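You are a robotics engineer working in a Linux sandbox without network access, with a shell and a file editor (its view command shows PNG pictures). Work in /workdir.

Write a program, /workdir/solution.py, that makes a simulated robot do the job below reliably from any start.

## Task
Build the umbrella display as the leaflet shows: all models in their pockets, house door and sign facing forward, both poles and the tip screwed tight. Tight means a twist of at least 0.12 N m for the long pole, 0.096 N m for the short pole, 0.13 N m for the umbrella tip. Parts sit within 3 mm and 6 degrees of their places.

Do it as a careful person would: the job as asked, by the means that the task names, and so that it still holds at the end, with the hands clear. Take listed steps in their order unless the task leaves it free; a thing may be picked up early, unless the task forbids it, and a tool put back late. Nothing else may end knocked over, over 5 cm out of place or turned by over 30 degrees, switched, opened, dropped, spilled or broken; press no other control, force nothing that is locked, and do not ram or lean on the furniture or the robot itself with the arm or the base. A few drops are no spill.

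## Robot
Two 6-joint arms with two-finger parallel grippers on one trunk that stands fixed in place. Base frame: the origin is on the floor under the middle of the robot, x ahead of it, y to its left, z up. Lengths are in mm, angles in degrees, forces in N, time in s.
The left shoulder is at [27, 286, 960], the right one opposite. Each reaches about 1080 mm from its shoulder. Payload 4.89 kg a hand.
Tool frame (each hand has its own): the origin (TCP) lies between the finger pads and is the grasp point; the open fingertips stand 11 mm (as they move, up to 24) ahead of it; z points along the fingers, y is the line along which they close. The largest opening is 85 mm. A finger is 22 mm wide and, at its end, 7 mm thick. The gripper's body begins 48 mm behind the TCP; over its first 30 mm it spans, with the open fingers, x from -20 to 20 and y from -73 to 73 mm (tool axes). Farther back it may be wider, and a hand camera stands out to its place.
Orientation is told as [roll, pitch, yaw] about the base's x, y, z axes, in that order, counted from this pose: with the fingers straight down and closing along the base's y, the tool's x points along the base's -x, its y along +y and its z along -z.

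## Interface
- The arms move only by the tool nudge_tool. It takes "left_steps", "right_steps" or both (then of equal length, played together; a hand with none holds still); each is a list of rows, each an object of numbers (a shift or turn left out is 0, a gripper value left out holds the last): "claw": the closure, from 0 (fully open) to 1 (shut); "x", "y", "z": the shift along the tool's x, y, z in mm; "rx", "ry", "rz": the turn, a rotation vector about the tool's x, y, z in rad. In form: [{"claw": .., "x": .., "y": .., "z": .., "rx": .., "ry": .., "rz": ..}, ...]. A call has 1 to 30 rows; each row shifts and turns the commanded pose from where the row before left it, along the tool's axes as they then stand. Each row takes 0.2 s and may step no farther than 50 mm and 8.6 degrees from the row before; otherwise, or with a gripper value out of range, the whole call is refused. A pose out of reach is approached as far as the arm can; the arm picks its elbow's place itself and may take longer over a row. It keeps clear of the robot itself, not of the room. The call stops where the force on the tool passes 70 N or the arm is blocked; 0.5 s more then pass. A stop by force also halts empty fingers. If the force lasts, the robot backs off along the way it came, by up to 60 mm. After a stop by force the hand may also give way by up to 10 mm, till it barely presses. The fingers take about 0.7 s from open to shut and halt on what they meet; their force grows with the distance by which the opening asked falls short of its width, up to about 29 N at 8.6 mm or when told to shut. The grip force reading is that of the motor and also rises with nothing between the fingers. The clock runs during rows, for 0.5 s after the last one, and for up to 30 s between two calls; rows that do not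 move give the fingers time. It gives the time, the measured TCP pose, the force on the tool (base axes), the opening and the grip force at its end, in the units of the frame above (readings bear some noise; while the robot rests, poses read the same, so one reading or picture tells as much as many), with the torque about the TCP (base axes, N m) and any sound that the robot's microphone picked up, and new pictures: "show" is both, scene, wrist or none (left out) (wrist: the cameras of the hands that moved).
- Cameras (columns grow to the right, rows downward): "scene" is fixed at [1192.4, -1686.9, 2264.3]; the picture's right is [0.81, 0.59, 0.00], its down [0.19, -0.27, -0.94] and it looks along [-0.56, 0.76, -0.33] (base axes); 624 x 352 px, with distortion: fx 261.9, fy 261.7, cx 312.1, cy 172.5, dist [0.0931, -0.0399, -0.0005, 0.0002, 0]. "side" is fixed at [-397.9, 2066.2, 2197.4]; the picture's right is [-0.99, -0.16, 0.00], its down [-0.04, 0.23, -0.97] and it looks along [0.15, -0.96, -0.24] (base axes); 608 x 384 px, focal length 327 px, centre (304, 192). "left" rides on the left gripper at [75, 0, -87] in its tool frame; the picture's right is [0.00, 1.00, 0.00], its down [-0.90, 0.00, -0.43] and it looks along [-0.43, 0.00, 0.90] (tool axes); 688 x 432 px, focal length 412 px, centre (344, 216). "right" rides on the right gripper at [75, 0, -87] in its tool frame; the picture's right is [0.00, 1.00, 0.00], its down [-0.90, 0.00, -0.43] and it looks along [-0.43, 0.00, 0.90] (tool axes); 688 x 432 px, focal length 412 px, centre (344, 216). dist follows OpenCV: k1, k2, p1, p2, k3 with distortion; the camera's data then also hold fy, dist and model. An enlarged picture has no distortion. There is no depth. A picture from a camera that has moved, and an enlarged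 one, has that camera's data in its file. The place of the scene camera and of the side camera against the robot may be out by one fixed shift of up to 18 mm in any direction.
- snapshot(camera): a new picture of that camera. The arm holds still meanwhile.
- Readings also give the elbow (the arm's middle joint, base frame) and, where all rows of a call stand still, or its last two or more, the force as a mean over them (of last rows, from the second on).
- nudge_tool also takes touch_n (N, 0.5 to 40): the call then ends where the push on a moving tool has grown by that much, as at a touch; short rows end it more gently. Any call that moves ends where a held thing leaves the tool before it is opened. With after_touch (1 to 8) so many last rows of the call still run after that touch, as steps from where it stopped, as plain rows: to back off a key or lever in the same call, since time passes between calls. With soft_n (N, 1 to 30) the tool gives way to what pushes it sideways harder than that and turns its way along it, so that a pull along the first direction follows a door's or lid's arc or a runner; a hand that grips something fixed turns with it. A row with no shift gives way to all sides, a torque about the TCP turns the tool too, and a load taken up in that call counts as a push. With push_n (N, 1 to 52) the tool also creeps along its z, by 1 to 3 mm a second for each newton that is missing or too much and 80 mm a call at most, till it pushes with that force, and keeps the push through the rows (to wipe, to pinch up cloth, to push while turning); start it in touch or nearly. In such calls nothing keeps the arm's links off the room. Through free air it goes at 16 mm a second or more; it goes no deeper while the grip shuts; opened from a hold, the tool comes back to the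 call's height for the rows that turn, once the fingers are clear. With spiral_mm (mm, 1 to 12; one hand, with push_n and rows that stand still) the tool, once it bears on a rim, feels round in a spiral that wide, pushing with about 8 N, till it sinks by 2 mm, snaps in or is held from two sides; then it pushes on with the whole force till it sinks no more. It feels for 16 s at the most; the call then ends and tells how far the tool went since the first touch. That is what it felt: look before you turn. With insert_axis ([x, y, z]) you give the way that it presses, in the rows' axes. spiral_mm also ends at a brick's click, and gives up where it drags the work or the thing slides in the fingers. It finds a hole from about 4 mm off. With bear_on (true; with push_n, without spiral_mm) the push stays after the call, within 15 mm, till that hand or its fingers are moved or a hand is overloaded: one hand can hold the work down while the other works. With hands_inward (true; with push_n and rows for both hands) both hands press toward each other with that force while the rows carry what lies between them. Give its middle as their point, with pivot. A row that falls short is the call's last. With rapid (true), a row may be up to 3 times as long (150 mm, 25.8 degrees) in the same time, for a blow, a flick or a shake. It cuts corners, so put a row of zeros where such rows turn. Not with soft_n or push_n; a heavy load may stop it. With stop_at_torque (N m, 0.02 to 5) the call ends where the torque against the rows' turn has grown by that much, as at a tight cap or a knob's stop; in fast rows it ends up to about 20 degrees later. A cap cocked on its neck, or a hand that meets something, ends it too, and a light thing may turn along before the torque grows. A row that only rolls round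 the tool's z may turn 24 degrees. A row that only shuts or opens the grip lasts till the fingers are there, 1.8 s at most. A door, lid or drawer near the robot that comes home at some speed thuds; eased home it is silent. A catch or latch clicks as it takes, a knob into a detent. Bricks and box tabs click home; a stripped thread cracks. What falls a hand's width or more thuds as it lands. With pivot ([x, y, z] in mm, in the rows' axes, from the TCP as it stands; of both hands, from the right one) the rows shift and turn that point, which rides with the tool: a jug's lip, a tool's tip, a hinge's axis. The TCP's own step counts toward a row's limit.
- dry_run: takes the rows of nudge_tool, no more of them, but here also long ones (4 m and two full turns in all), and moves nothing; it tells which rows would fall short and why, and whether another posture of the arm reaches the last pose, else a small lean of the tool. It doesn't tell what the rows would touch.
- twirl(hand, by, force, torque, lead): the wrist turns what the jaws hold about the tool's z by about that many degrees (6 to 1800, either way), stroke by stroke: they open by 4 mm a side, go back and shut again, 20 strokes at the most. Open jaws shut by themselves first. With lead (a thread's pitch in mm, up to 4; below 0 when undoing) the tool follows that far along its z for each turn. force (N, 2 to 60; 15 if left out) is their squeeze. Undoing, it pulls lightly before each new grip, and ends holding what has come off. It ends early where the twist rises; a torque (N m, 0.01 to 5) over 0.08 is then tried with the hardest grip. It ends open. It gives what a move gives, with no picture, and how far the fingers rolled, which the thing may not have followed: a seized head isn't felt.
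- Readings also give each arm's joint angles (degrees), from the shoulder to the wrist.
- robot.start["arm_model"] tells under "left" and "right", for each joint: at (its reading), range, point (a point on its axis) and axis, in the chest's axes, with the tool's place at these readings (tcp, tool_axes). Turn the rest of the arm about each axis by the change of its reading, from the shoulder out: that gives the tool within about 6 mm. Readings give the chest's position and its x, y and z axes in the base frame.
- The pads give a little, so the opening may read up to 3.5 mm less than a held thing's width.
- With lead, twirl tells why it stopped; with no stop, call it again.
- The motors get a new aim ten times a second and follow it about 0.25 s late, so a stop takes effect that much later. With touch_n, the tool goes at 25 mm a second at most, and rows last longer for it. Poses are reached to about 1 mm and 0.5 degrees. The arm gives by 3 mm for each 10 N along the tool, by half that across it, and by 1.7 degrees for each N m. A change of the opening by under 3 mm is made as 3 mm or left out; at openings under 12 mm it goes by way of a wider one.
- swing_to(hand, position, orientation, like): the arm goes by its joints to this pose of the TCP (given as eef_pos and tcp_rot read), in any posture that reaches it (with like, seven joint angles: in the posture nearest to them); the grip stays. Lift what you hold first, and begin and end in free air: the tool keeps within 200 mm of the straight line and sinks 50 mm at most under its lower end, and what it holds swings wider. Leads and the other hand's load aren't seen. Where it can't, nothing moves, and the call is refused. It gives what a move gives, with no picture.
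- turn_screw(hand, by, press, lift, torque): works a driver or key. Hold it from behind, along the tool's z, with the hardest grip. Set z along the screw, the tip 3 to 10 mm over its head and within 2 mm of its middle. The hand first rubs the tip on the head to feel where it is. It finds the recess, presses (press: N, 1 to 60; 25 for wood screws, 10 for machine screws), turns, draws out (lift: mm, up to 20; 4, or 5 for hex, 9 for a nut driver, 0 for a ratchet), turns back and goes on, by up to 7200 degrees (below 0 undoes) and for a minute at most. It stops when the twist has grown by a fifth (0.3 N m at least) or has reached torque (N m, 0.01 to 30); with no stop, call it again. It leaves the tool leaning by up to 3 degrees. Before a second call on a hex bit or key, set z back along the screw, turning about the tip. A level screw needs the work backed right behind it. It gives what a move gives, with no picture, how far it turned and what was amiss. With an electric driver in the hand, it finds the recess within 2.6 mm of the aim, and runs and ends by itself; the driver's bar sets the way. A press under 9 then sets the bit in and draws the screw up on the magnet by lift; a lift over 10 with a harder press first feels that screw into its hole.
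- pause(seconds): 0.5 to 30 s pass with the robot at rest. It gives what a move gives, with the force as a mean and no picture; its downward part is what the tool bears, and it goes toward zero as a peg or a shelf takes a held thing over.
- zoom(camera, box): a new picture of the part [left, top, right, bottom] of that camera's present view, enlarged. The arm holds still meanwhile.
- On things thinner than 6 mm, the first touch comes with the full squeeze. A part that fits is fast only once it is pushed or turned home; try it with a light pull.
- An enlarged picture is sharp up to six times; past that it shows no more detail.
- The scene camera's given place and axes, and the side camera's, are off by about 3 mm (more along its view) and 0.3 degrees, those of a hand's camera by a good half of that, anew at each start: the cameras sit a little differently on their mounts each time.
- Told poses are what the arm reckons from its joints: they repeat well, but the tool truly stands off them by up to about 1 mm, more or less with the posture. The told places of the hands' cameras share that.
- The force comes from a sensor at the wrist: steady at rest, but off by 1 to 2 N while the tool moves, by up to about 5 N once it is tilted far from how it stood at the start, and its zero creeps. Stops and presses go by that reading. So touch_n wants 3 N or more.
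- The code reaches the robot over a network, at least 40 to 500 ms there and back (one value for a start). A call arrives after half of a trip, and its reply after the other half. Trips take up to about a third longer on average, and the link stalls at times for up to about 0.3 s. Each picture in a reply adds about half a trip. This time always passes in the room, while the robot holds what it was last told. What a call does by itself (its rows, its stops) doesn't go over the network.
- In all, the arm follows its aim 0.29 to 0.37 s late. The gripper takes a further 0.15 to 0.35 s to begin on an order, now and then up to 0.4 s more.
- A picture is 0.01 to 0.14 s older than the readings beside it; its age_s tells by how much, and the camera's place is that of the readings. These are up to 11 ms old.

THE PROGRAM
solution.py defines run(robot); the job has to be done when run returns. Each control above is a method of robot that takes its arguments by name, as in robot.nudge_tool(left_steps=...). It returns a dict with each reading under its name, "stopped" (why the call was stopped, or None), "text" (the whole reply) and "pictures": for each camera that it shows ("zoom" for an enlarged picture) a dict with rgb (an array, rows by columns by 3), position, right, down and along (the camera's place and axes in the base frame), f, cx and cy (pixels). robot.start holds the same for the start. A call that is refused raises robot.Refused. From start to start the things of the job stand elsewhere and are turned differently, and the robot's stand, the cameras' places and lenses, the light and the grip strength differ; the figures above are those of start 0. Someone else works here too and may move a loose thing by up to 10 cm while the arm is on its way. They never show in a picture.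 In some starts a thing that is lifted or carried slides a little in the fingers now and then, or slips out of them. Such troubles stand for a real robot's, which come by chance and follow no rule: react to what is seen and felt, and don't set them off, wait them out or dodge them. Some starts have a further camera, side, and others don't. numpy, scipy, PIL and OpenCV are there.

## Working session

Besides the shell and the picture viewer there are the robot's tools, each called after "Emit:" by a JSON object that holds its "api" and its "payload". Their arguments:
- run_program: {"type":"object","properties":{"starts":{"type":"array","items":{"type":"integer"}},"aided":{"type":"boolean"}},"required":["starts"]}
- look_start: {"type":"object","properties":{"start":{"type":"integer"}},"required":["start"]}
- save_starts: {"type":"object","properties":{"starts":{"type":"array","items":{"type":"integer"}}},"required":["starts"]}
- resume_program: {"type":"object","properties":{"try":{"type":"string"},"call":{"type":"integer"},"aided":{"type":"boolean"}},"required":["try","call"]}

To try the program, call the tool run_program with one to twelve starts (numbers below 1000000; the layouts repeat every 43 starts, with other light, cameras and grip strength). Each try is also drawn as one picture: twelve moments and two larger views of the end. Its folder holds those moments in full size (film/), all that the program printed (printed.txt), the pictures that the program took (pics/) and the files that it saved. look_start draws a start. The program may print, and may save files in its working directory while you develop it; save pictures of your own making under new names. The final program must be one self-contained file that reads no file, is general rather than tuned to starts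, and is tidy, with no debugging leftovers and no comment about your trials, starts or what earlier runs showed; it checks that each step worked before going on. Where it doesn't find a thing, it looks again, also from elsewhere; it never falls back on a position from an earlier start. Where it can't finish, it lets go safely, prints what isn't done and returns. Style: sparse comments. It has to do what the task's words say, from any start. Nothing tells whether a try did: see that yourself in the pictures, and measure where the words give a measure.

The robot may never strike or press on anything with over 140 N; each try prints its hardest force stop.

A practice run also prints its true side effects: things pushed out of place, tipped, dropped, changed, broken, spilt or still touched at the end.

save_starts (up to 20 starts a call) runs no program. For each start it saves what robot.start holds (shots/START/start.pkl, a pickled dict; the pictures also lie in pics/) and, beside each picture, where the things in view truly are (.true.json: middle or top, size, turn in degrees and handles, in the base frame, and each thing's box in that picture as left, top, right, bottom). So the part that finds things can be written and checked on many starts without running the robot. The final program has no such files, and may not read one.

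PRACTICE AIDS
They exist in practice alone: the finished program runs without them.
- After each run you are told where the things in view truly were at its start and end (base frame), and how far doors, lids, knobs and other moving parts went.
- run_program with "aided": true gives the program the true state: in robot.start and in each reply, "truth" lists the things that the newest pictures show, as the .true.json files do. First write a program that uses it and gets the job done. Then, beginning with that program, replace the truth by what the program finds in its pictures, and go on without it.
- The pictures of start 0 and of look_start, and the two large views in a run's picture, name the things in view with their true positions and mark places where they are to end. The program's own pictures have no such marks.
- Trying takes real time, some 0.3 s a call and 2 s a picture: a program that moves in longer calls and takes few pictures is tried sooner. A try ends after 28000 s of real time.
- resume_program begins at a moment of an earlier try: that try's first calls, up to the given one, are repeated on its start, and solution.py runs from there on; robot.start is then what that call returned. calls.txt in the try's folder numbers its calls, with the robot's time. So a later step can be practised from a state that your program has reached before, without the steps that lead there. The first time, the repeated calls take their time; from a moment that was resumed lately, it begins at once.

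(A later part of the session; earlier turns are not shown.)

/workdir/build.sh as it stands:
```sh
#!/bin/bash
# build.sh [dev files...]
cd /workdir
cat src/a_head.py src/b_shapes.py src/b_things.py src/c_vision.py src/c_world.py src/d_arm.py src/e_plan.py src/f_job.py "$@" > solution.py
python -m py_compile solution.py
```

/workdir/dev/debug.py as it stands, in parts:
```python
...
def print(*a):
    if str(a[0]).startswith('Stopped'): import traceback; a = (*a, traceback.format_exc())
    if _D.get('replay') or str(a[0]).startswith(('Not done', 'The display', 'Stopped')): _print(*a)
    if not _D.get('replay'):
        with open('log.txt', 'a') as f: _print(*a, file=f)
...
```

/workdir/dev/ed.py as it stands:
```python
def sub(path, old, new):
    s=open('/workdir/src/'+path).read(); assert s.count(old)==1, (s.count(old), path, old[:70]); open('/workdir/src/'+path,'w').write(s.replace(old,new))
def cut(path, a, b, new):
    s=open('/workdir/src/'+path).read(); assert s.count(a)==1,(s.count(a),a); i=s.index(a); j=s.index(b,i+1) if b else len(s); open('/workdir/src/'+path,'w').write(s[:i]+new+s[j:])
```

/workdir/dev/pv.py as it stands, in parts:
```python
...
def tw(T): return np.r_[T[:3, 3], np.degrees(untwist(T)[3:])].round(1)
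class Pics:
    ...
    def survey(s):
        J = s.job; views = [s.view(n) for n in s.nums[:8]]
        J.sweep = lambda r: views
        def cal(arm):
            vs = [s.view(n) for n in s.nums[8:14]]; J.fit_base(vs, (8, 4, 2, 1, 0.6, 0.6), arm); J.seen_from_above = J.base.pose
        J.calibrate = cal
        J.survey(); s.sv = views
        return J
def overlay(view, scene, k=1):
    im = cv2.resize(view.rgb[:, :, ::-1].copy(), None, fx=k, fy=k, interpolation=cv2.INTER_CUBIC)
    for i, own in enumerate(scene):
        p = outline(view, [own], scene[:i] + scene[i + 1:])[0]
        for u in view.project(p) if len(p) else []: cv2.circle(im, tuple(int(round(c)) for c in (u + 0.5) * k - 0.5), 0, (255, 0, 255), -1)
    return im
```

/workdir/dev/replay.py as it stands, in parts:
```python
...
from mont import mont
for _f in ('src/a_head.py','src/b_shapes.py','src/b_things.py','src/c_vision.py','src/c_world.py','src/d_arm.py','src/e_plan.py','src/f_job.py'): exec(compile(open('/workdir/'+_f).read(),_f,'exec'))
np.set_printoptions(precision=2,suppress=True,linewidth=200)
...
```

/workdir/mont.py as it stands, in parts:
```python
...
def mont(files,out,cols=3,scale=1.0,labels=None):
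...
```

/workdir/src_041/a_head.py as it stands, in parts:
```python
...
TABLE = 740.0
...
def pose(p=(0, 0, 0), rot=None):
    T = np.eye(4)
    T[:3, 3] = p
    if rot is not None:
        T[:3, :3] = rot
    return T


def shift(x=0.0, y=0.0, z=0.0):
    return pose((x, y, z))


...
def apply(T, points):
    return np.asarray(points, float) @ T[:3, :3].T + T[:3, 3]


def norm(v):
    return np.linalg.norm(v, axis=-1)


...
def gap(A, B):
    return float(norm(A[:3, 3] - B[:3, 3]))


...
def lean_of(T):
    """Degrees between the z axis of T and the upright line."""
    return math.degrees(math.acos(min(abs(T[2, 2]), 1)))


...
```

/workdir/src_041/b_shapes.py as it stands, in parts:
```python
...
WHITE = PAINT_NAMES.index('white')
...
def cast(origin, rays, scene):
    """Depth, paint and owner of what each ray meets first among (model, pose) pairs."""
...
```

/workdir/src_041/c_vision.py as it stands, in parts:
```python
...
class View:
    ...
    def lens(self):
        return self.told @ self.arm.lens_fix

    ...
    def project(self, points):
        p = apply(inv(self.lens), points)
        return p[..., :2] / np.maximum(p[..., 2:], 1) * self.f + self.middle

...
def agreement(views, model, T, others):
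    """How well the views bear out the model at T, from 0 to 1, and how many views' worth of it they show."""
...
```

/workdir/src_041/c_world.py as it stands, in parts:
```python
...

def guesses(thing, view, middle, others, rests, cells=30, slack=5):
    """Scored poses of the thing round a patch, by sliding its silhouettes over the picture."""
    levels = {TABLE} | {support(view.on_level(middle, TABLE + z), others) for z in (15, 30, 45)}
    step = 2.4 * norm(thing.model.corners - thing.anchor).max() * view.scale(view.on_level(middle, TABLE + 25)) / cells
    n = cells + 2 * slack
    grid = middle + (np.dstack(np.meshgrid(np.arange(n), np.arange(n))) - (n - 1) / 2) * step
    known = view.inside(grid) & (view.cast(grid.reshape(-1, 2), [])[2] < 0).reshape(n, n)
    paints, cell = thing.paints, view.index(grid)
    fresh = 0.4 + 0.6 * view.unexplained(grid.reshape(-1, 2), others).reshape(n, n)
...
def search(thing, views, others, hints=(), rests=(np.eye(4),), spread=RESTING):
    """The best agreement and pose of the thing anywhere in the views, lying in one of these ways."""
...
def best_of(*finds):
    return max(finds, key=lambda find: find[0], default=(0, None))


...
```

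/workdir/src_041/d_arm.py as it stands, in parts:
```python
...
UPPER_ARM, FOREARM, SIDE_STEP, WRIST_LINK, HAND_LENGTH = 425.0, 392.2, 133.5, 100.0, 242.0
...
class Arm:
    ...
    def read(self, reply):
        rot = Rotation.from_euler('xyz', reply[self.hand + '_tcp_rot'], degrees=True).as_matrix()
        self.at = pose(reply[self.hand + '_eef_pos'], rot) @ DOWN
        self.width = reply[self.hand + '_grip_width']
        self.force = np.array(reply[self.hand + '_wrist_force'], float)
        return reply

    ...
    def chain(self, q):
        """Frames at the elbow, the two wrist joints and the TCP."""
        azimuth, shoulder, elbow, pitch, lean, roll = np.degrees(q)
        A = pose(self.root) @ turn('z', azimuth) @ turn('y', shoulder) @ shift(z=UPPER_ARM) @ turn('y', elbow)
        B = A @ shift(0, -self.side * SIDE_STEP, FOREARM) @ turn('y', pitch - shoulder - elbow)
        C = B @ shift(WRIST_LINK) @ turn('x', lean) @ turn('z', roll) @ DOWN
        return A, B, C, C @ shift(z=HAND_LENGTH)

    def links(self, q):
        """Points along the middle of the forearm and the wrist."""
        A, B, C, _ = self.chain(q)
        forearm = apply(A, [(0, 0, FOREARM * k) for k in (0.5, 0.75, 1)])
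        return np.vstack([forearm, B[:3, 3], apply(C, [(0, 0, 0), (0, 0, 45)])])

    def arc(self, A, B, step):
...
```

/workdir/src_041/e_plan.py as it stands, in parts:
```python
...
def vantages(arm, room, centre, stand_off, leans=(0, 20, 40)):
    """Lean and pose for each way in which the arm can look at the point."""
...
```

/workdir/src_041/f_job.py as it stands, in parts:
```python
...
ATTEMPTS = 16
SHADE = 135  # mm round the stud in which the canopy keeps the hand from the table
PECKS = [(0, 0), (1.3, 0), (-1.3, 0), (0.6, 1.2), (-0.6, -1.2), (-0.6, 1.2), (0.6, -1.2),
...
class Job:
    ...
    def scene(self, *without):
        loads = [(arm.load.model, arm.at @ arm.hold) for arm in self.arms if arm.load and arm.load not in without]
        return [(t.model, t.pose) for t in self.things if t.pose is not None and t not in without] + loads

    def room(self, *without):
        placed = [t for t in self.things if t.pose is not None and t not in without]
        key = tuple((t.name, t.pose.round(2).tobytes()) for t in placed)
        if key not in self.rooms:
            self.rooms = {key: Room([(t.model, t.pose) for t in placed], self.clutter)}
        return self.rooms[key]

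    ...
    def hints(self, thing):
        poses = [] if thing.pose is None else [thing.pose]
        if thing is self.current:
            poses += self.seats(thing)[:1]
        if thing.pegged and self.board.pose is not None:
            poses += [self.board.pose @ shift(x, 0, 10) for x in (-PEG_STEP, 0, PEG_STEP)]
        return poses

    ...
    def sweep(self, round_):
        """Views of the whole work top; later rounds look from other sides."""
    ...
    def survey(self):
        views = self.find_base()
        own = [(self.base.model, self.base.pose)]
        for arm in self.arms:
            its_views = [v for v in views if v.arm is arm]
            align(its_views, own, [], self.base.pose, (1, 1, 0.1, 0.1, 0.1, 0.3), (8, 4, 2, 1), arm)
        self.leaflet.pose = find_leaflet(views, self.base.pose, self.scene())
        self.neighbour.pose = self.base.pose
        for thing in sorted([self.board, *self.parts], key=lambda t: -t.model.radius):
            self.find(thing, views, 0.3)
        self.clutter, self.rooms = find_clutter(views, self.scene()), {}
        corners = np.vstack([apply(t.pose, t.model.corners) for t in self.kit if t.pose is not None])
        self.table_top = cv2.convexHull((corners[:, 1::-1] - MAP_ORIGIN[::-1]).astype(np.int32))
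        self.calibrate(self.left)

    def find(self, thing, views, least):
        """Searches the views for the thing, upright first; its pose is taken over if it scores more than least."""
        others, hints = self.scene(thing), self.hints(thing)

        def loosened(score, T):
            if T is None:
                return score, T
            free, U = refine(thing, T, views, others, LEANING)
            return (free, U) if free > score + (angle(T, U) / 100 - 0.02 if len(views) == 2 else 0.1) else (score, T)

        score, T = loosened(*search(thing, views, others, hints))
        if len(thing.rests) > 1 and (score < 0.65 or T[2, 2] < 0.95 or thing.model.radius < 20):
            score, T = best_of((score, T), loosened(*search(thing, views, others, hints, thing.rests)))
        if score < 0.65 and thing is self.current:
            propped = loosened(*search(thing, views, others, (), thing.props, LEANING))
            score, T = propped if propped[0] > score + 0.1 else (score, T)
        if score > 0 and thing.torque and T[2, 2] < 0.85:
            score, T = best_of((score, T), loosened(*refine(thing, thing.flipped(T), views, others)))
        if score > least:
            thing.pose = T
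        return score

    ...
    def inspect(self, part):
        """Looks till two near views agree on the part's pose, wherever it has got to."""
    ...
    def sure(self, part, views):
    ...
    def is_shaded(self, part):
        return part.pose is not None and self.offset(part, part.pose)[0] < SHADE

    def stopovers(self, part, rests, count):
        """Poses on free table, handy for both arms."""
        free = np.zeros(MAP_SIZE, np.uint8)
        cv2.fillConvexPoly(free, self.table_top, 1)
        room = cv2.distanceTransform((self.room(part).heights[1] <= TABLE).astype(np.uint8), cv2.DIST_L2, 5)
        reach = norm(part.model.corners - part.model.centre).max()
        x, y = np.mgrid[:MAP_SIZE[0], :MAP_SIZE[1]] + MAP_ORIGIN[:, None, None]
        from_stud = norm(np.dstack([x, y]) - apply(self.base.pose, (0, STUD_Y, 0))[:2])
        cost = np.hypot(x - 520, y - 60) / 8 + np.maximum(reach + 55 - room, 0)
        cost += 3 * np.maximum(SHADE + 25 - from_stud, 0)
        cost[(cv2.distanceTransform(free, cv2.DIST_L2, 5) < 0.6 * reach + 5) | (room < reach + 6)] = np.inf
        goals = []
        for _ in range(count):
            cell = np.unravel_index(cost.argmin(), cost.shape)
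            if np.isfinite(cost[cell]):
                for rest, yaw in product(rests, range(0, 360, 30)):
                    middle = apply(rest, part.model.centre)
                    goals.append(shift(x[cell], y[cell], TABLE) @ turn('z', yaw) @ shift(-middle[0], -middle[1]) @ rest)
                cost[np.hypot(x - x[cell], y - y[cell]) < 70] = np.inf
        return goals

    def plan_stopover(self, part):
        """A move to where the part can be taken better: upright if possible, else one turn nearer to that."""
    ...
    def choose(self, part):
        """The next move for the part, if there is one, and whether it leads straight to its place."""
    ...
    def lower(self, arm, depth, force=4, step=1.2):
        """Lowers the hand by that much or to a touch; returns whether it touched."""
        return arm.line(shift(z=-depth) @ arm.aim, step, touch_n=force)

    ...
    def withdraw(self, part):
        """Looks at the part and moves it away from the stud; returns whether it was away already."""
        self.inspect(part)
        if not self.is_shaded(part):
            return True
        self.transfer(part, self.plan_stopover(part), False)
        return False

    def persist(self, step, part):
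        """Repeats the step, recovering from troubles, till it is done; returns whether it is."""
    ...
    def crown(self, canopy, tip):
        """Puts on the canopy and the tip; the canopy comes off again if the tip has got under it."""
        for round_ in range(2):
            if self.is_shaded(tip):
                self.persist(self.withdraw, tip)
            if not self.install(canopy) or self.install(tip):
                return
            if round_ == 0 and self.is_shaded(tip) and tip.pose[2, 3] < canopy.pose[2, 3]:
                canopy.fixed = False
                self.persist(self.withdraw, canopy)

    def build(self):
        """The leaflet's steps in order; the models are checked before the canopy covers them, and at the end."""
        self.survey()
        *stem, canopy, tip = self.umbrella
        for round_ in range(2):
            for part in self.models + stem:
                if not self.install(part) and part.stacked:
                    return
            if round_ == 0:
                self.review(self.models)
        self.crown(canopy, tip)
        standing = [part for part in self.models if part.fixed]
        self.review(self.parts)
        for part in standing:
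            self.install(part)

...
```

```bash
cd /workdir; python - <<'EOF'
exec(open('dev/ed.py').read())
sub('f_job.py', """        self.neighbour.pose = self.base.pose
        for thing in sorted([self.board, *self.parts], key=lambda t: -t.model.radius):
            self.find(thing, views, 0.3)
        self.clutter""", """        self.neighbour.pose = self.base.pose @ shift(NEIGHBOUR_TRAY)
        for round_ in range(3):
            missing = sorted((t for t in self.kit if t.pose is None), key=lambda t: -t.model.radius)
            latest = self.sweep(round_) if missing and round_ else views
            for thing in missing:
                self.find(thing, latest, 0.3)
        self.neighbour.pose = self.base.pose
        self.clutter""")
sub('f_job.py', """SHADE = 135""", """NEIGHBOUR_TRAY = 70  # mm by which the next station's small things reach beyond it
SHADE = 135""")
sub('f_job.py', """        if score > least:
            thing.pose = T
""", """        if thing.key == WHITE:  # the table and the floor fit that paint too
            score -= 0.25 * (1 - score)
        if score > least:
            thing.pose = T
""")
sub('f_job.py', """    def stopovers(self, part, rests, count):""", """    def is_perched(self, part):
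        return part.pose is not None and any(lies_on(part, other) for other in self.parts
                                             if other is not part and other.pose is not None and not other.fixed)

    def stopovers(self, part, rests, count):""")
sub('f_job.py', """        \"\"\"Looks at the part and moves it away from the stud; returns whether it was away already.\"\"\"
        self.inspect(part)
        if not self.is_shaded(part):
""", """        \"\"\"Looks at the part and moves it off other parts and away from the stud; returns whether it lay so already.\"\"\"
        self.inspect(part)
        if not self.is_shaded(part) and not self.is_perched(part):
""")
sub('f_job.py', """            if self.is_shaded(tip):
                self.persist(self.withdraw, tip)
            if not self.install""", """            self.persist(self.withdraw, tip)
            if not self.install""")
sub('f_job.py', """        self.survey()
""", """        self.survey()
        for part in filter(self.is_perched, self.parts):
            self.persist(self.withdraw, part)
""")
sub('c_world.py', """def guesses(""", """def lies_on(upper, lower):
    \"\"\"Whether a good share of one thing is over the other.\"\"\"
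    eye = np.r_[lower.pose[:2, 3], 1e5]
    rays = apply(upper.pose, upper.skin) - eye
    depth = cast(eye, rays / norm(rays)[:, None], [(lower.model, lower.pose)])[0]
    return (np.isfinite(depth) & (depth > norm(rays) - 3)).mean() > 0.25


def guesses(""")
sub('d_arm.py', """        \"\"\"Points along the middle of the forearm and the wrist.\"\"\"
        A, B, C, _ = self.chain(q)
        forearm = apply(A, [(0, 0, FOREARM * k) for k in (0.5, 0.75, 1)])
        return np.vstack([forearm, B[:3, 3], apply(C, [(0, 0, 0), (0, 0, 45)])])
""", """        \"\"\"Points along the middle of the upper arm, the forearm and the wrist.\"\"\"
        A, B, C, _ = self.chain(q)
        shoulder = pose(self.root, A[:3, :3])
        upper = apply(shoulder, (0, -self.side * SIDE_STEP, 0)) + np.outer((0.6, 0.8, 1), A[:3, 3] - self.root)
        forearm = apply(A, [(0, 0, FOREARM * k) for k in (0, 0.25, 0.5, 0.75, 1)])
        return np.vstack([upper, forearm, B[:3, 3], apply(C, [(0, 0, 0), (0, 0, 45)])])
""")
EOF
awk 'length > 120' src/*.py
cat > /tmp/t6.py <<'EOF'
exec(open('/workdir/dev/pv.py').read())
ims = []
for run in ('044_start126', '044_start83', '043_start40'):
    P = Pics(run); J = P.survey(); ring, tip = J.umbrella[0], J.umbrella[-1]
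    print(run, 'perched', [p.name for p in J.parts if J.is_perched(p)])
    c = ring.pose[:3, 3]; J.current = tip
    near = [v for v in map(P.view, P.nums[14:110]) if norm(v.lens[:3, 3] - c) < 230 and norm(v.project(c) - v.middle) < 60][:2]
    for vs in (near[:1], near[1:], near):
        s = J.find(tip, vs, 0.3)
        print('  ', [v.n for v in vs], '%.2f' % s, apply(tip.pose, tip.model.centre).round(1), round(lean_of(tip.pose)), J.sure(tip, vs), J.is_perched(tip), J.is_perched(ring))
    pl = J.plan_stopover(tip); print('   plan', pl and (round(pl.cost, 1), pl.arm.hand, pl.grip, pl.opening, tw(pl.pick), tw(pl.goal)))
    for v in near:
        x, y = np.clip(v.project(c), 60, v.size - 60).astype(int); ims.append(overlay(v, J.scene(), 3)[(y-60)*3:(y+60)*3, (x-60)*3:(x+60)*3])
mont(ims, '/tmp/m1.png', 3, 1)
EOF
python /tmp/t6.py
```

```text
044_start126 perched ['tip']
   [255] 0.89 [596.7   8.9 757. ] 90 True True False
   [259] 0.90 [588.2   7.  748.8] 90 True True False
   [255, 259] 0.85 [595.4   8.  759.2] 88 True True False
   plan (np.float64(0.2), 'left', Grip(axis=None, point=(0, 0, 7), width=17.6, depths=(4.5, 2, 0, -2.5), cost=0), 32.6, array([ 591.6,    1. ,  779.1,   91.9, -154.7,   -0. ]), array([611. ,  79.5, 748.8,  23.5,  87.8, -23.5]))
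044_start83 perched ['tip']
   [185] 0.77 [598.8  10.  758. ] 53 True True False
   [187] 0.71 [590.3   3.8 748.8] 90 True True False
   [185, 187] 0.64 [594.3   6.7 757.3] 78 True True False
   plan (np.float64(1.6), 'left', Grip(axis=None, point=(0, 0, 7), width=17.6, depths=(4.5, 2, 0, -2.5), cost=0), 32.6, array([590. ,   0.3, 778. , -84.5, 158.9,  -0. ]), array([611. ,  78.5, 748.8,  23.5,  87.8, -23.5]))
043_start40 perched ['tip']
   [193] 0.73 [599.   -0.3 748.8] 90 True True False
   [195] 0.87 [592.2   1.3 749.1] 90 True True False
   [193, 195] 0.71 [590.1  -2.2 760.4] 15 True True False
   plan (np.float64(8.9), 'left', Grip(axis=None, point=(0, 0, 7), width=17.6, depths=(4.5, 2, 0, -2.5), cost=0), 32.6, array([580.4, -10.1, 775.1, -64. , 150.5,   1.4]), array([ 641. ,   67. ,  748.8, -127.3,    0. ,  127.3]))
```

View /tmp/m1.png

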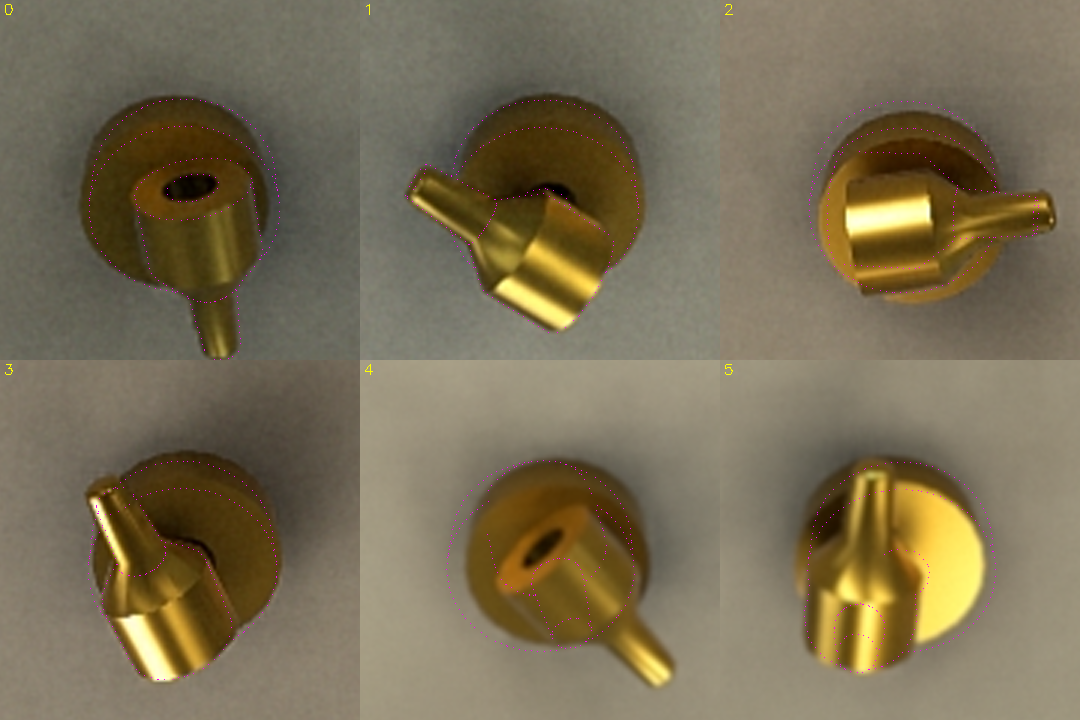

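```bash
cd /workdir; python - <<'EOF'
exec(open('dev/ed.py').read())
cut('f_job.py', "    def is_perched(self, part):", "    def stopovers(", """    def perch(self, part):
        \"\"\"The height of the loose part on which this one lies; 0 if there is none.\"\"\"
        loose = [other for other in self.parts if other is not part and other.pose is not None and not other.fixed]
        below = [other for other in loose if part.pose is not None and lies_on(part, other)]
        return max((apply(t.pose, t.model.corners)[:, 2].max() - TABLE for t in below), default=0)

""")
sub('f_job.py', "not self.is_perched(part):", "not self.perch(part):")
sub('f_job.py', "filter(self.is_perched, self.parts)", "filter(self.perch, self.parts)")
sub('f_job.py', "        others, hints = self.scene(thing), self.hints(thing)\n", "        others, hints, perch = self.scene(thing), self.hints(thing), self.perch(thing)\n")
sub('f_job.py', """        if score < 0.65 and thing is self.current:
""", """        if perch:
            raised = [shift(z=perch) @ rest for rest in thing.rests]
            score, T = best_of((score, T), loosened(*search(thing, views, others, (), raised)))
        if score < 0.65 and thing is self.current:
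""")
EOF
sed -i 's/is_perched/perch/g' /tmp/t6.py; python /tmp/t6.py
```

```text
044_start126 perched ['tip']
   [255] 0.89 [596.7   8.9 757. ] 90 True 10.954640387227414 0
   [259] 0.90 [588.2   7.  748.8] 90 True 10.954640387227414 0
   [255, 259] 0.86 [595.7   7.9 759.3] 90 True 10.954640387227414 0
   plan (np.float64(0.2), 'left', Grip(axis=None, point=(0, 0, 7), width=17.6, depths=(4.5, 2, 0, -2.5), cost=0), 32.6, array([ 591.9,    0.9,  779.2,   92. , -154.7,   -0. ]), array([611. ,  79.5, 748.8,  23.5,  87.8, -23.5]))
044_start83 perched ['tip']
   [185] 0.77 [598.8  10.  758. ] 53 True 10.668382657797679 0
   [187] 0.78 [595.9   8.3 759.2] 90 True 10.668382657797679 0
   [185, 187] 0.77 [596.2   8.4 760.2] 90 True 10.668382657797679 0
   plan (np.float64(0.2), 'left', Grip(axis=None, point=(0, 0, 7), width=17.6, depths=(4.5, 2, 0, -2.5), cost=0), 32.6, array([592.4,   1.4, 780.1, -91.6, 155. ,  -0. ]), array([611. ,  78.5, 748.8,  23.5,  87.8, -23.5]))
043_start40 perched ['tip']
   [193] 0.79 [595.4   8.4 759.7] 90 True 10.94765373163898 0
   [195] 0.87 [592.2   1.3 749.1] 90 True 10.94765373163898 0
   [193, 195] 0.80 [595.7   8.1 759.7] 90 True 10.94765373163898 0
   plan (np.float64(0.2), 'left', Grip(axis=None, point=(0, 0, 7), width=17.6, depths=(4.5, 2, 0, -2.5), cost=0), 32.6, array([ 592. ,    1.1,  779.7,   92.7, -154.3,   -0. ]), array([613. ,  74.5, 748.8,  23.5,  87.8, -23.5]))
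```

View /tmp/m1.png

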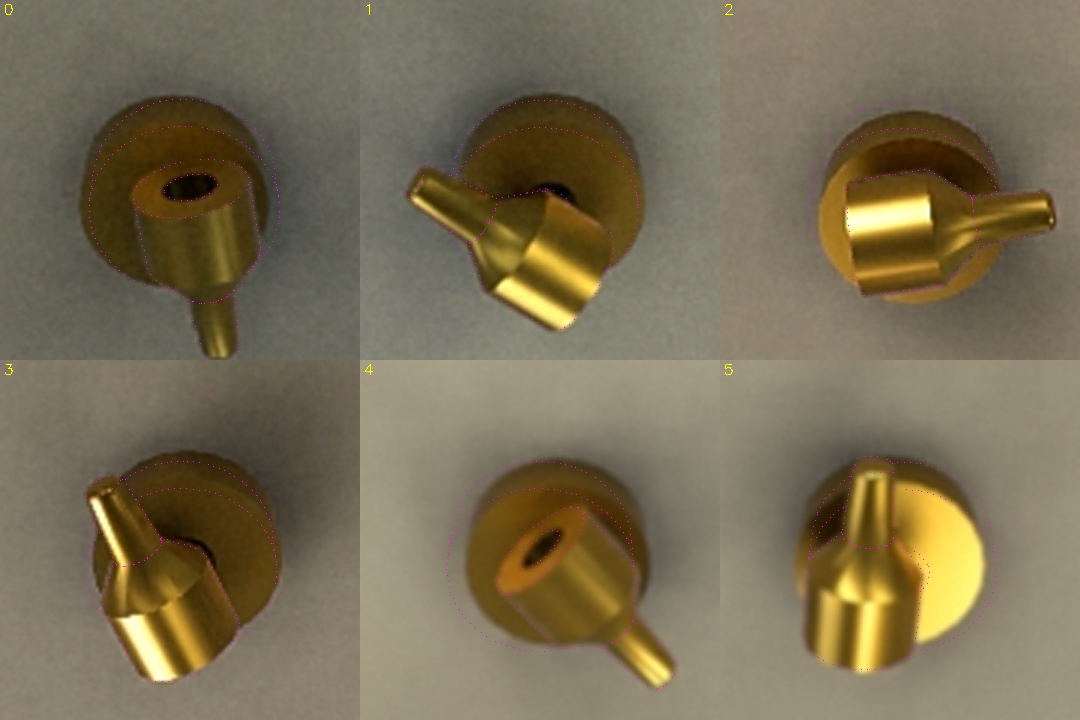

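```bash
cd /workdir; cat > dev/t_sv2.py <<'EOF'
exec(open('/workdir/dev/pv.py').read())
for run in sys.argv[1:]:
    P = Pics(run); J = P.job; n = [0]
    J = P.survey(); out = []
    for t in J.kit[1:]:
        if t.pose is None: out.append(t.name + ' NONE'); continue
        s = agreement(P.sv, t.model, t.pose, J.scene(t))[0]
        if s < 0.45: out.append('%s %.2f %s' % (t.name, s, apply(t.pose, t.model.centre).round()))
    for p in J.parts:
        if p.pegged and p.pose is not None and min(gap(p.pose, T) for T in J.hints(p)[1:] or [np.eye(4)]) > 6: out.append(p.name + ' off peg')
        if J.perch(p): out.append(p.name + ' perched')
    costs = []
    for p in J.parts:
        if p.pose is None: continue
        plan, direct = J.choose(p)
        nv = sum(1 for a in J.arms for _ in vantages(a, J.room(), apply(p.pose, p.model.centre), 75 + p.model.radius * 0.8))
        costs.append('%s%s/%d' % ('-' if plan is None else plan.arm.hand[0] + '%.0f' % plan.cost, '' if direct else '*', nv))
    print(run, out, ' '.join(costs), flush=True)
EOF
R="044_start209 044_start80 044_start123 044_start166 043_start37 044_start75"
(python dev/t_sv2.py $R > /tmp/new.txt 2>&1 &  SRC=src_041 python - $R > /tmp/old.txt 2>&1 <<'EOF'
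exec(open('/workdir/dev/t_sv2.py').read().replace('J.perch(p)', '0'))
EOF
wait); cat /tmp/old.txt /tmp/new.txt
```

```text
044_start209 ['house 0.39 [544. 151. 764.]', 'boat 0.29 [900. -36. 756.]', 'long pole NONE', 'short pole 0.40 [247. -64. 778.]', 'short pole off peg'] l1/51 l1/73 r2/84 r2/94 l2/46 l0/53 r2/56 l7/22
044_start80 [] l1/62 l1/86 r2/84 r2/95 l2/65 l0/99 l0/105 r2/56 l7/16
044_start123 ['boat 0.40 [898. -36. 756.]', 'long pole NONE', 'tip 0.44 [ 587. -188.  755.]', 'short pole off peg'] l1/51 l1/74 r2/84 r2/95 l2/43 -*/105 r2/57 l2/21
044_start166 ['house 0.37 [539. 151. 764.]', 'boat 0.31 [895. -36. 756.]', 'foot ring 0.44 [908.  68. 745.]'] l1/52 l1/86 r2/84 r2/95 l2/67 l0/99 l0/105 r2/57 l7/21
043_start37 [] l1/53 l1/86 r2/84 r2/95 l2/65 l0/99 l0/105 r2/57 l7/23
044_start75 ['sign 0.34 [574. 242. 761.]', 'car 0.39 [559. -13. 756.]', 'foot ring 0.34 [581. 128. 746.]', 'canopy 0.26 [769. 300. 769.]'] l1/126 l0/104 l0/104 l0/126 l0/118 l1/105 l1/106 l0/105 l6/102
044_start209 ['house 0.39 [544. 151. 764.]', 'boat 0.29 [900. -36. 756.]', 'long pole 0.37 [726. 169. 790.]', 'short pole 0.43 [740. 119. 789.]'] l1/51 l1/81 r2/84 r2/93 l2/65 l0/99 l0/105 r2/56 l7/22
044_start80 [] l1/62 l1/81 r2/84 r2/95 l2/65 l0/99 l0/105 r2/56 l7/16
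044_start123 ['boat 0.40 [898. -36. 756.]', 'tip 0.44 [ 587. -188.  755.]'] l1/51 l1/81 r2/84 r2/93 l2/65 l0/99 l0/105 r2/57 l2/21
044_start166 ['house 0.37 [539. 151. 764.]', 'boat 0.31 [895. -36. 756.]', 'foot ring 0.44 [908.  68. 745.]'] l1/52 l1/81 r2/84 r2/94 l2/67 l0/99 l0/105 r2/57 l7/21
043_start37 [] l1/53 l1/81 r2/84 r2/94 l2/65 l0/99 l0/105 r2/57 l7/23
044_start75 ['sign 0.34 [574. 242. 761.]', 'car 0.39 [559. -13. 756.]', 'foot ring 0.34 [581. 128. 746.]', 'canopy 0.26 [769. 300. 769.]'] l1/126 l0/104 l0/104 l0/126 l0/118 l1/105 l1/106 l0/105 l6/102
```

```bash
cd /workdir; ./build.sh dev/debug.py && (nohup nice python dev/t_sv2.py $(cd runs; ls -d 043_* 044_start{77,83,85,118,120,126,128} 041_* 037_*) > /tmp/sv.txt 2>&1 &) ; sleep 1; cat show.sh brief.sh
```

```text
#!/bin/bash
f=$1/log.txt; [ -f $f ] || f=$1/printed.txt
grep -v 'changed by as much' $f | sed -e 's/  */ /g' -e 's/\[ /[/g' -e 's/ \]/]/g' -e 's/ [0-9]*s\]/]/' -e "s/'hand': //; s/'force': 15, //; s/, 'lead': 1.25//; s/the \(left\|right\) tool went since the first touch/went/; s/nudge_tool {'push_n': 8, /{/" | cut -c1-200
#!/bin/bash
# only the unusual lines of runs
for r in "$@"; do echo "#### $r"; ./show.sh $r | grep -v 'sink in\|find[12] 0.[5-9].* l \|hold stayed \(0.[6-9]\|1\).* same\|took\|INSTALLED\| short -\| short [01]\.\|review\|== \|calibrated left\|survey \[\]\|twirl\|wiggle \[[2-9].* [2-9]\|plan .* left cost [01]\.\|short 9.[0-9]\|short 1[89]\|spiral_mm.*-1[08]\.\|display is built' | cut -c1-150; done
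```

Emit:
{"api": "run_program", "payload": {"starts": [209,126,83,40,123,166], "aided": true}}

```text
start 209: the program ran to its end; ended at 1487 s after 443 calls; force stops 0; side effects: none; picture: runs/045_start209/film.png
truly, at the start (base frame, mm): display house middle [541.0, 150.0, 763.0], turned -17.0 degrees; display boat middle [897.0, -37.0, 755.0], turned 79.0 degrees; display car middle [896.0, -180.0, 755.0], turned 139.0 degrees; display sign middle [894.0, -292.0, 760.0], turned -109.0 degrees; umbrella canopy middle [714.0, -360.0, 768.0], turned 104.0 degrees; long pole middle [723.0, 169.0, 789.0], turned 106.0 degrees; short pole middle [737.0, 119.0, 788.0], turned 106.0 degrees; umbrella tip middle [591.0, -194.0, 749.0], turned -75.0 degrees; pole board middle [737.0, 119.0, 753.0], turned 106.0 degrees; leaflet middle [436.0, -169.0, 873.0], turned 84.0 degrees; display base middle [730.0, -105.0, 759.0], turned 90.0 degrees; antenna middle [705.0, -525.0, 778.0], turned 90.0 degrees
truly, at the end (base frame, mm): display house middle [697.0, -159.0, 777.0], turned 90.0 degrees; display boat middle [696.0, -53.0, 769.0], turned 89.0 degrees; display car middle [755.0, -105.0, 769.0], turned 90.0 degrees; display sign middle [798.0, -105.0, 774.0], turned 90.0 degrees; umbrella canopy middle [709.0, -105.0, 880.0], turned 90.0 degrees; umbrella tip middle [709.0, -105.0, 923.0], turned 176.0 degrees; leaflet middle [451.0, -795.0, 873.0], turned 90.0 degrees; driving monitor middle [675.0, -580.0, 768.0], turned 90.0 degrees
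The display is built.

start 126: the program ran to its end; ended at 1356 s after 463 calls; force stops 0; side effects: none; picture: runs/045_start126/film.png
truly, at the start (base frame, mm): display house middle [721.0, -142.0, 763.0], turned -145.0 degrees; display boat middle [632.0, -72.0, 755.0], turned 2.0 degrees; display car middle [594.0, -171.0, 755.0], turned -110.0 degrees; display sign middle [910.0, 148.0, 760.0], turned 99.0 degrees; foot ring middle [596.0, 1.0, 745.0], turned -113.0 degrees; umbrella canopy middle [799.0, 318.0, 768.0], turned -170.0 degrees; long pole middle [826.0, -212.0, 789.0], turned -75.0 degrees; short pole middle [813.0, -162.0, 788.0], turned -75.0 degrees; umbrella tip middle [596.0, 8.0, 759.0], turned 6.0 degrees; pole board middle [813.0, -162.0, 753.0], turned -75.0 degrees; display base middle [770.0, 55.0, 759.0], turned -90.0 degrees; memory stick middle [725.0, 475.0, 773.0], turned -90.0 degrees
truly, at the end (base frame, mm): display house middle [802.0, 109.0, 777.0], turned -90.0 degrees; display boat middle [804.0, 3.0, 769.0], turned -90.0 degrees; display car middle [745.0, 55.0, 769.0], turned -90.0 degrees; display sign middle [701.0, 56.0, 774.0], turned -90.0 degrees; foot ring middle [790.0, 55.0, 765.0], turned -83.0 degrees; umbrella canopy middle [790.0, 55.0, 880.0], turned 85.0 degrees; umbrella tip middle [790.0, 55.0, 923.0], turned 124.0 degrees
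The display is built.

start 83: the program ran to its end; ended at 1381 s after 450 calls; force stops 0; side effects: none; picture: runs/045_start83/film.png
truly, at the start (base frame, mm): display house middle [721.0, -142.0, 763.0], turned -145.0 degrees; display boat middle [632.0, -72.0, 755.0], turned 2.0 degrees; display car middle [594.0, -171.0, 755.0], turned -110.0 degrees; display sign middle [910.0, 148.0, 760.0], turned 99.0 degrees; foot ring middle [596.0, 1.0, 745.0], turned -113.0 degrees; umbrella canopy middle [799.0, 318.0, 768.0], turned -170.0 degrees; long pole middle [826.0, -212.0, 789.0], turned -75.0 degrees; short pole middle [813.0, -162.0, 788.0], turned -75.0 degrees; umbrella tip middle [596.0, 8.0, 759.0], turned 6.0 degrees; memory stick middle [725.0, 475.0, 773.0], turned -90.0 degrees; display base middle [770.0, 55.0, 759.0], turned -90.0 degrees; antenna middle [795.0, 475.0, 778.0], turned -90.0 degrees; driving monitor middle [695.0, 530.0, 768.0], turned -90.0 degrees; plug-in holder middle [760.0, 508.0, 750.0], turned -90.0 degrees; driving monitor middle [760.0, 530.0, 768.0], turned -90.0 degrees; driving monitor middle [825.0, 530.0, 768.0], turned -90.0 degrees
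truly, at the end (base frame, mm): display house middle [802.0, 109.0, 777.0], turned -90.0 degrees; display boat middle [804.0, 3.0, 769.0], turned -90.0 degrees; display car middle [745.0, 55.0, 769.0], turned -90.0 degrees; display sign middle [701.0, 55.0, 774.0], turned -90.0 degrees; foot ring middle [790.0, 55.0, 765.0], turned 107.0 degrees; umbrella canopy middle [790.0, 56.0, 880.0], turned 87.0 degrees; umbrella tip middle [790.0, 55.0, 923.0], turned 15.0 degrees
The display is built.

start 40: the program ran to its end; ended at 1450 s after 500 calls; force stops 0; side effects: none; picture: runs/045_start40/film.png
truly, at the start (base frame, mm): display house middle [721.0, -142.0, 763.0], turned -145.0 degrees; display boat middle [632.0, -71.0, 755.0], turned 2.0 degrees; display car middle [594.0, -171.0, 755.0], turned -110.0 degrees; display sign middle [909.0, 148.0, 760.0], turned 99.0 degrees; foot ring middle [596.0, 1.0, 745.0], turned -113.0 degrees; umbrella canopy middle [799.0, 318.0, 768.0], turned -170.0 degrees; long pole middle [826.0, -212.0, 789.0], turned -75.0 degrees; short pole middle [813.0, -161.0, 788.0], turned -75.0 degrees; umbrella tip middle [596.0, 9.0, 759.0], turned 6.0 degrees; memory stick middle [725.0, 475.0, 773.0], turned -90.0 degrees; display base middle [770.0, 55.0, 759.0], turned -90.0 degrees; pole board middle [813.0, -161.0, 753.0], turned -75.0 degrees; driving monitor middle [695.0, 530.0, 768.0], turned -90.0 degrees; antenna middle [795.0, 475.0, 778.0], turned -90.0 degrees; plug-in holder middle [760.0, 508.0, 750.0], turned -90.0 degrees; driving monitor middle [760.0, 530.0, 768.0], turned -90.0 degrees
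truly, at the end (base frame, mm): display house middle [802.0, 109.0, 777.0], turned -90.0 degrees; display boat middle [804.0, 3.0, 769.0], turned -90.0 degrees; display car middle [744.0, 55.0, 769.0], turned -90.0 degrees; display sign middle [701.0, 55.0, 774.0], turned -90.0 degrees; foot ring middle [790.0, 56.0, 765.0], turned 107.0 degrees; umbrella canopy middle [791.0, 55.0, 879.0], turned 83.0 degrees; umbrella tip middle [790.0, 55.0, 923.0], turned -59.0 degrees
Not done: canopy

start 123: the program ran to its end; ended at 1451 s after 474 calls; force stops 0; side effects: none; picture: runs/045_start123/film.png
truly, at the start (base frame, mm): display house middle [541.0, 150.0, 763.0], turned -17.0 degrees; display boat middle [897.0, -37.0, 755.0], turned 79.0 degrees; display car middle [896.0, -180.0, 755.0], turned 139.0 degrees; display sign middle [894.0, -292.0, 760.0], turned -109.0 degrees; foot ring middle [910.0, 66.0, 745.0], turned -13.0 degrees; umbrella canopy middle [714.0, -360.0, 768.0], turned 104.0 degrees; long pole middle [723.0, 169.0, 789.0], turned 106.0 degrees; short pole middle [737.0, 119.0, 788.0], turned 106.0 degrees; umbrella tip middle [591.0, -194.0, 749.0], turned -75.0 degrees; leaflet middle [436.0, -169.0, 873.0], turned 84.0 degrees; display base middle [730.0, -105.0, 759.0], turned 90.0 degrees; pole board middle [737.0, 119.0, 753.0], turned 106.0 degrees; antenna middle [705.0, -525.0, 778.0], turned 90.0 degrees
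truly, at the end (base frame, mm): display house middle [697.0, -158.0, 777.0], turned 90.0 degrees; display boat middle [696.0, -53.0, 769.0], turned 90.0 degrees; display car middle [755.0, -104.0, 769.0], turned 90.0 degrees; display sign middle [799.0, -105.0, 774.0], turned 90.0 degrees; umbrella canopy middle [709.0, -105.0, 880.0], turned 91.0 degrees; umbrella tip middle [710.0, -105.0, 923.0], turned 76.0 degrees; leaflet middle [451.0, -795.0, 873.0], turned 90.0 degrees; driving monitor middle [675.0, -580.0, 768.0], turned 90.0 degrees
The display is built.

start 166: the program ran to its end; ended at 1394 s after 450 calls; force stops 0; side effects: none; picture: runs/045_start166/film.png
truly, at the start (base frame, mm): display house middle [541.0, 150.0, 763.0], turned -17.0 degrees; display boat middle [897.0, -37.0, 755.0], turned 79.0 degrees; display car middle [896.0, -180.0, 755.0], turned 139.0 degrees; display sign middle [894.0, -291.0, 760.0], turned -109.0 degrees; foot ring middle [910.0, 67.0, 745.0], turned -13.0 degrees; umbrella canopy middle [714.0, -360.0, 768.0], turned 104.0 degrees; long pole middle [723.0, 169.0, 789.0], turned 106.0 degrees; short pole middle [737.0, 119.0, 788.0], turned 106.0 degrees; umbrella tip middle [591.0, -194.0, 749.0], turned -75.0 degrees; antenna middle [705.0, -525.0, 778.0], turned 90.0 degrees; pole board middle [737.0, 119.0, 753.0], turned 106.0 degrees; memory stick middle [775.0, -525.0, 773.0], turned 90.0 degrees; driving monitor middle [675.0, -580.0, 768.0], turned 90.0 degrees; driving monitor middle [740.0, -580.0, 768.0], turned 90.0 degrees; plug-in holder middle [740.0, -558.0, 750.0], turned 90.0 degrees; leaflet middle [436.0, -169.0, 873.0], turned 84.0 degrees
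truly, at the end (base frame, mm): display house middle [698.0, -159.0, 777.0], turned 90.0 degrees; display boat middle [696.0, -53.0, 769.0], turned 90.0 degrees; display car middle [755.0, -105.0, 769.0], turned 90.0 degrees; display sign middle [798.0, -104.0, 774.0], turned 90.0 degrees; umbrella canopy middle [710.0, -105.0, 880.0], turned 86.0 degrees; umbrella tip middle [710.0, -105.0, 923.0], turned -176.0 degrees; leaflet middle [452.0, -795.0, 873.0], turned 90.0 degrees; driving monitor middle [675.0, -580.0, 768.0], turned 90.0 degrees
The display is built.
```

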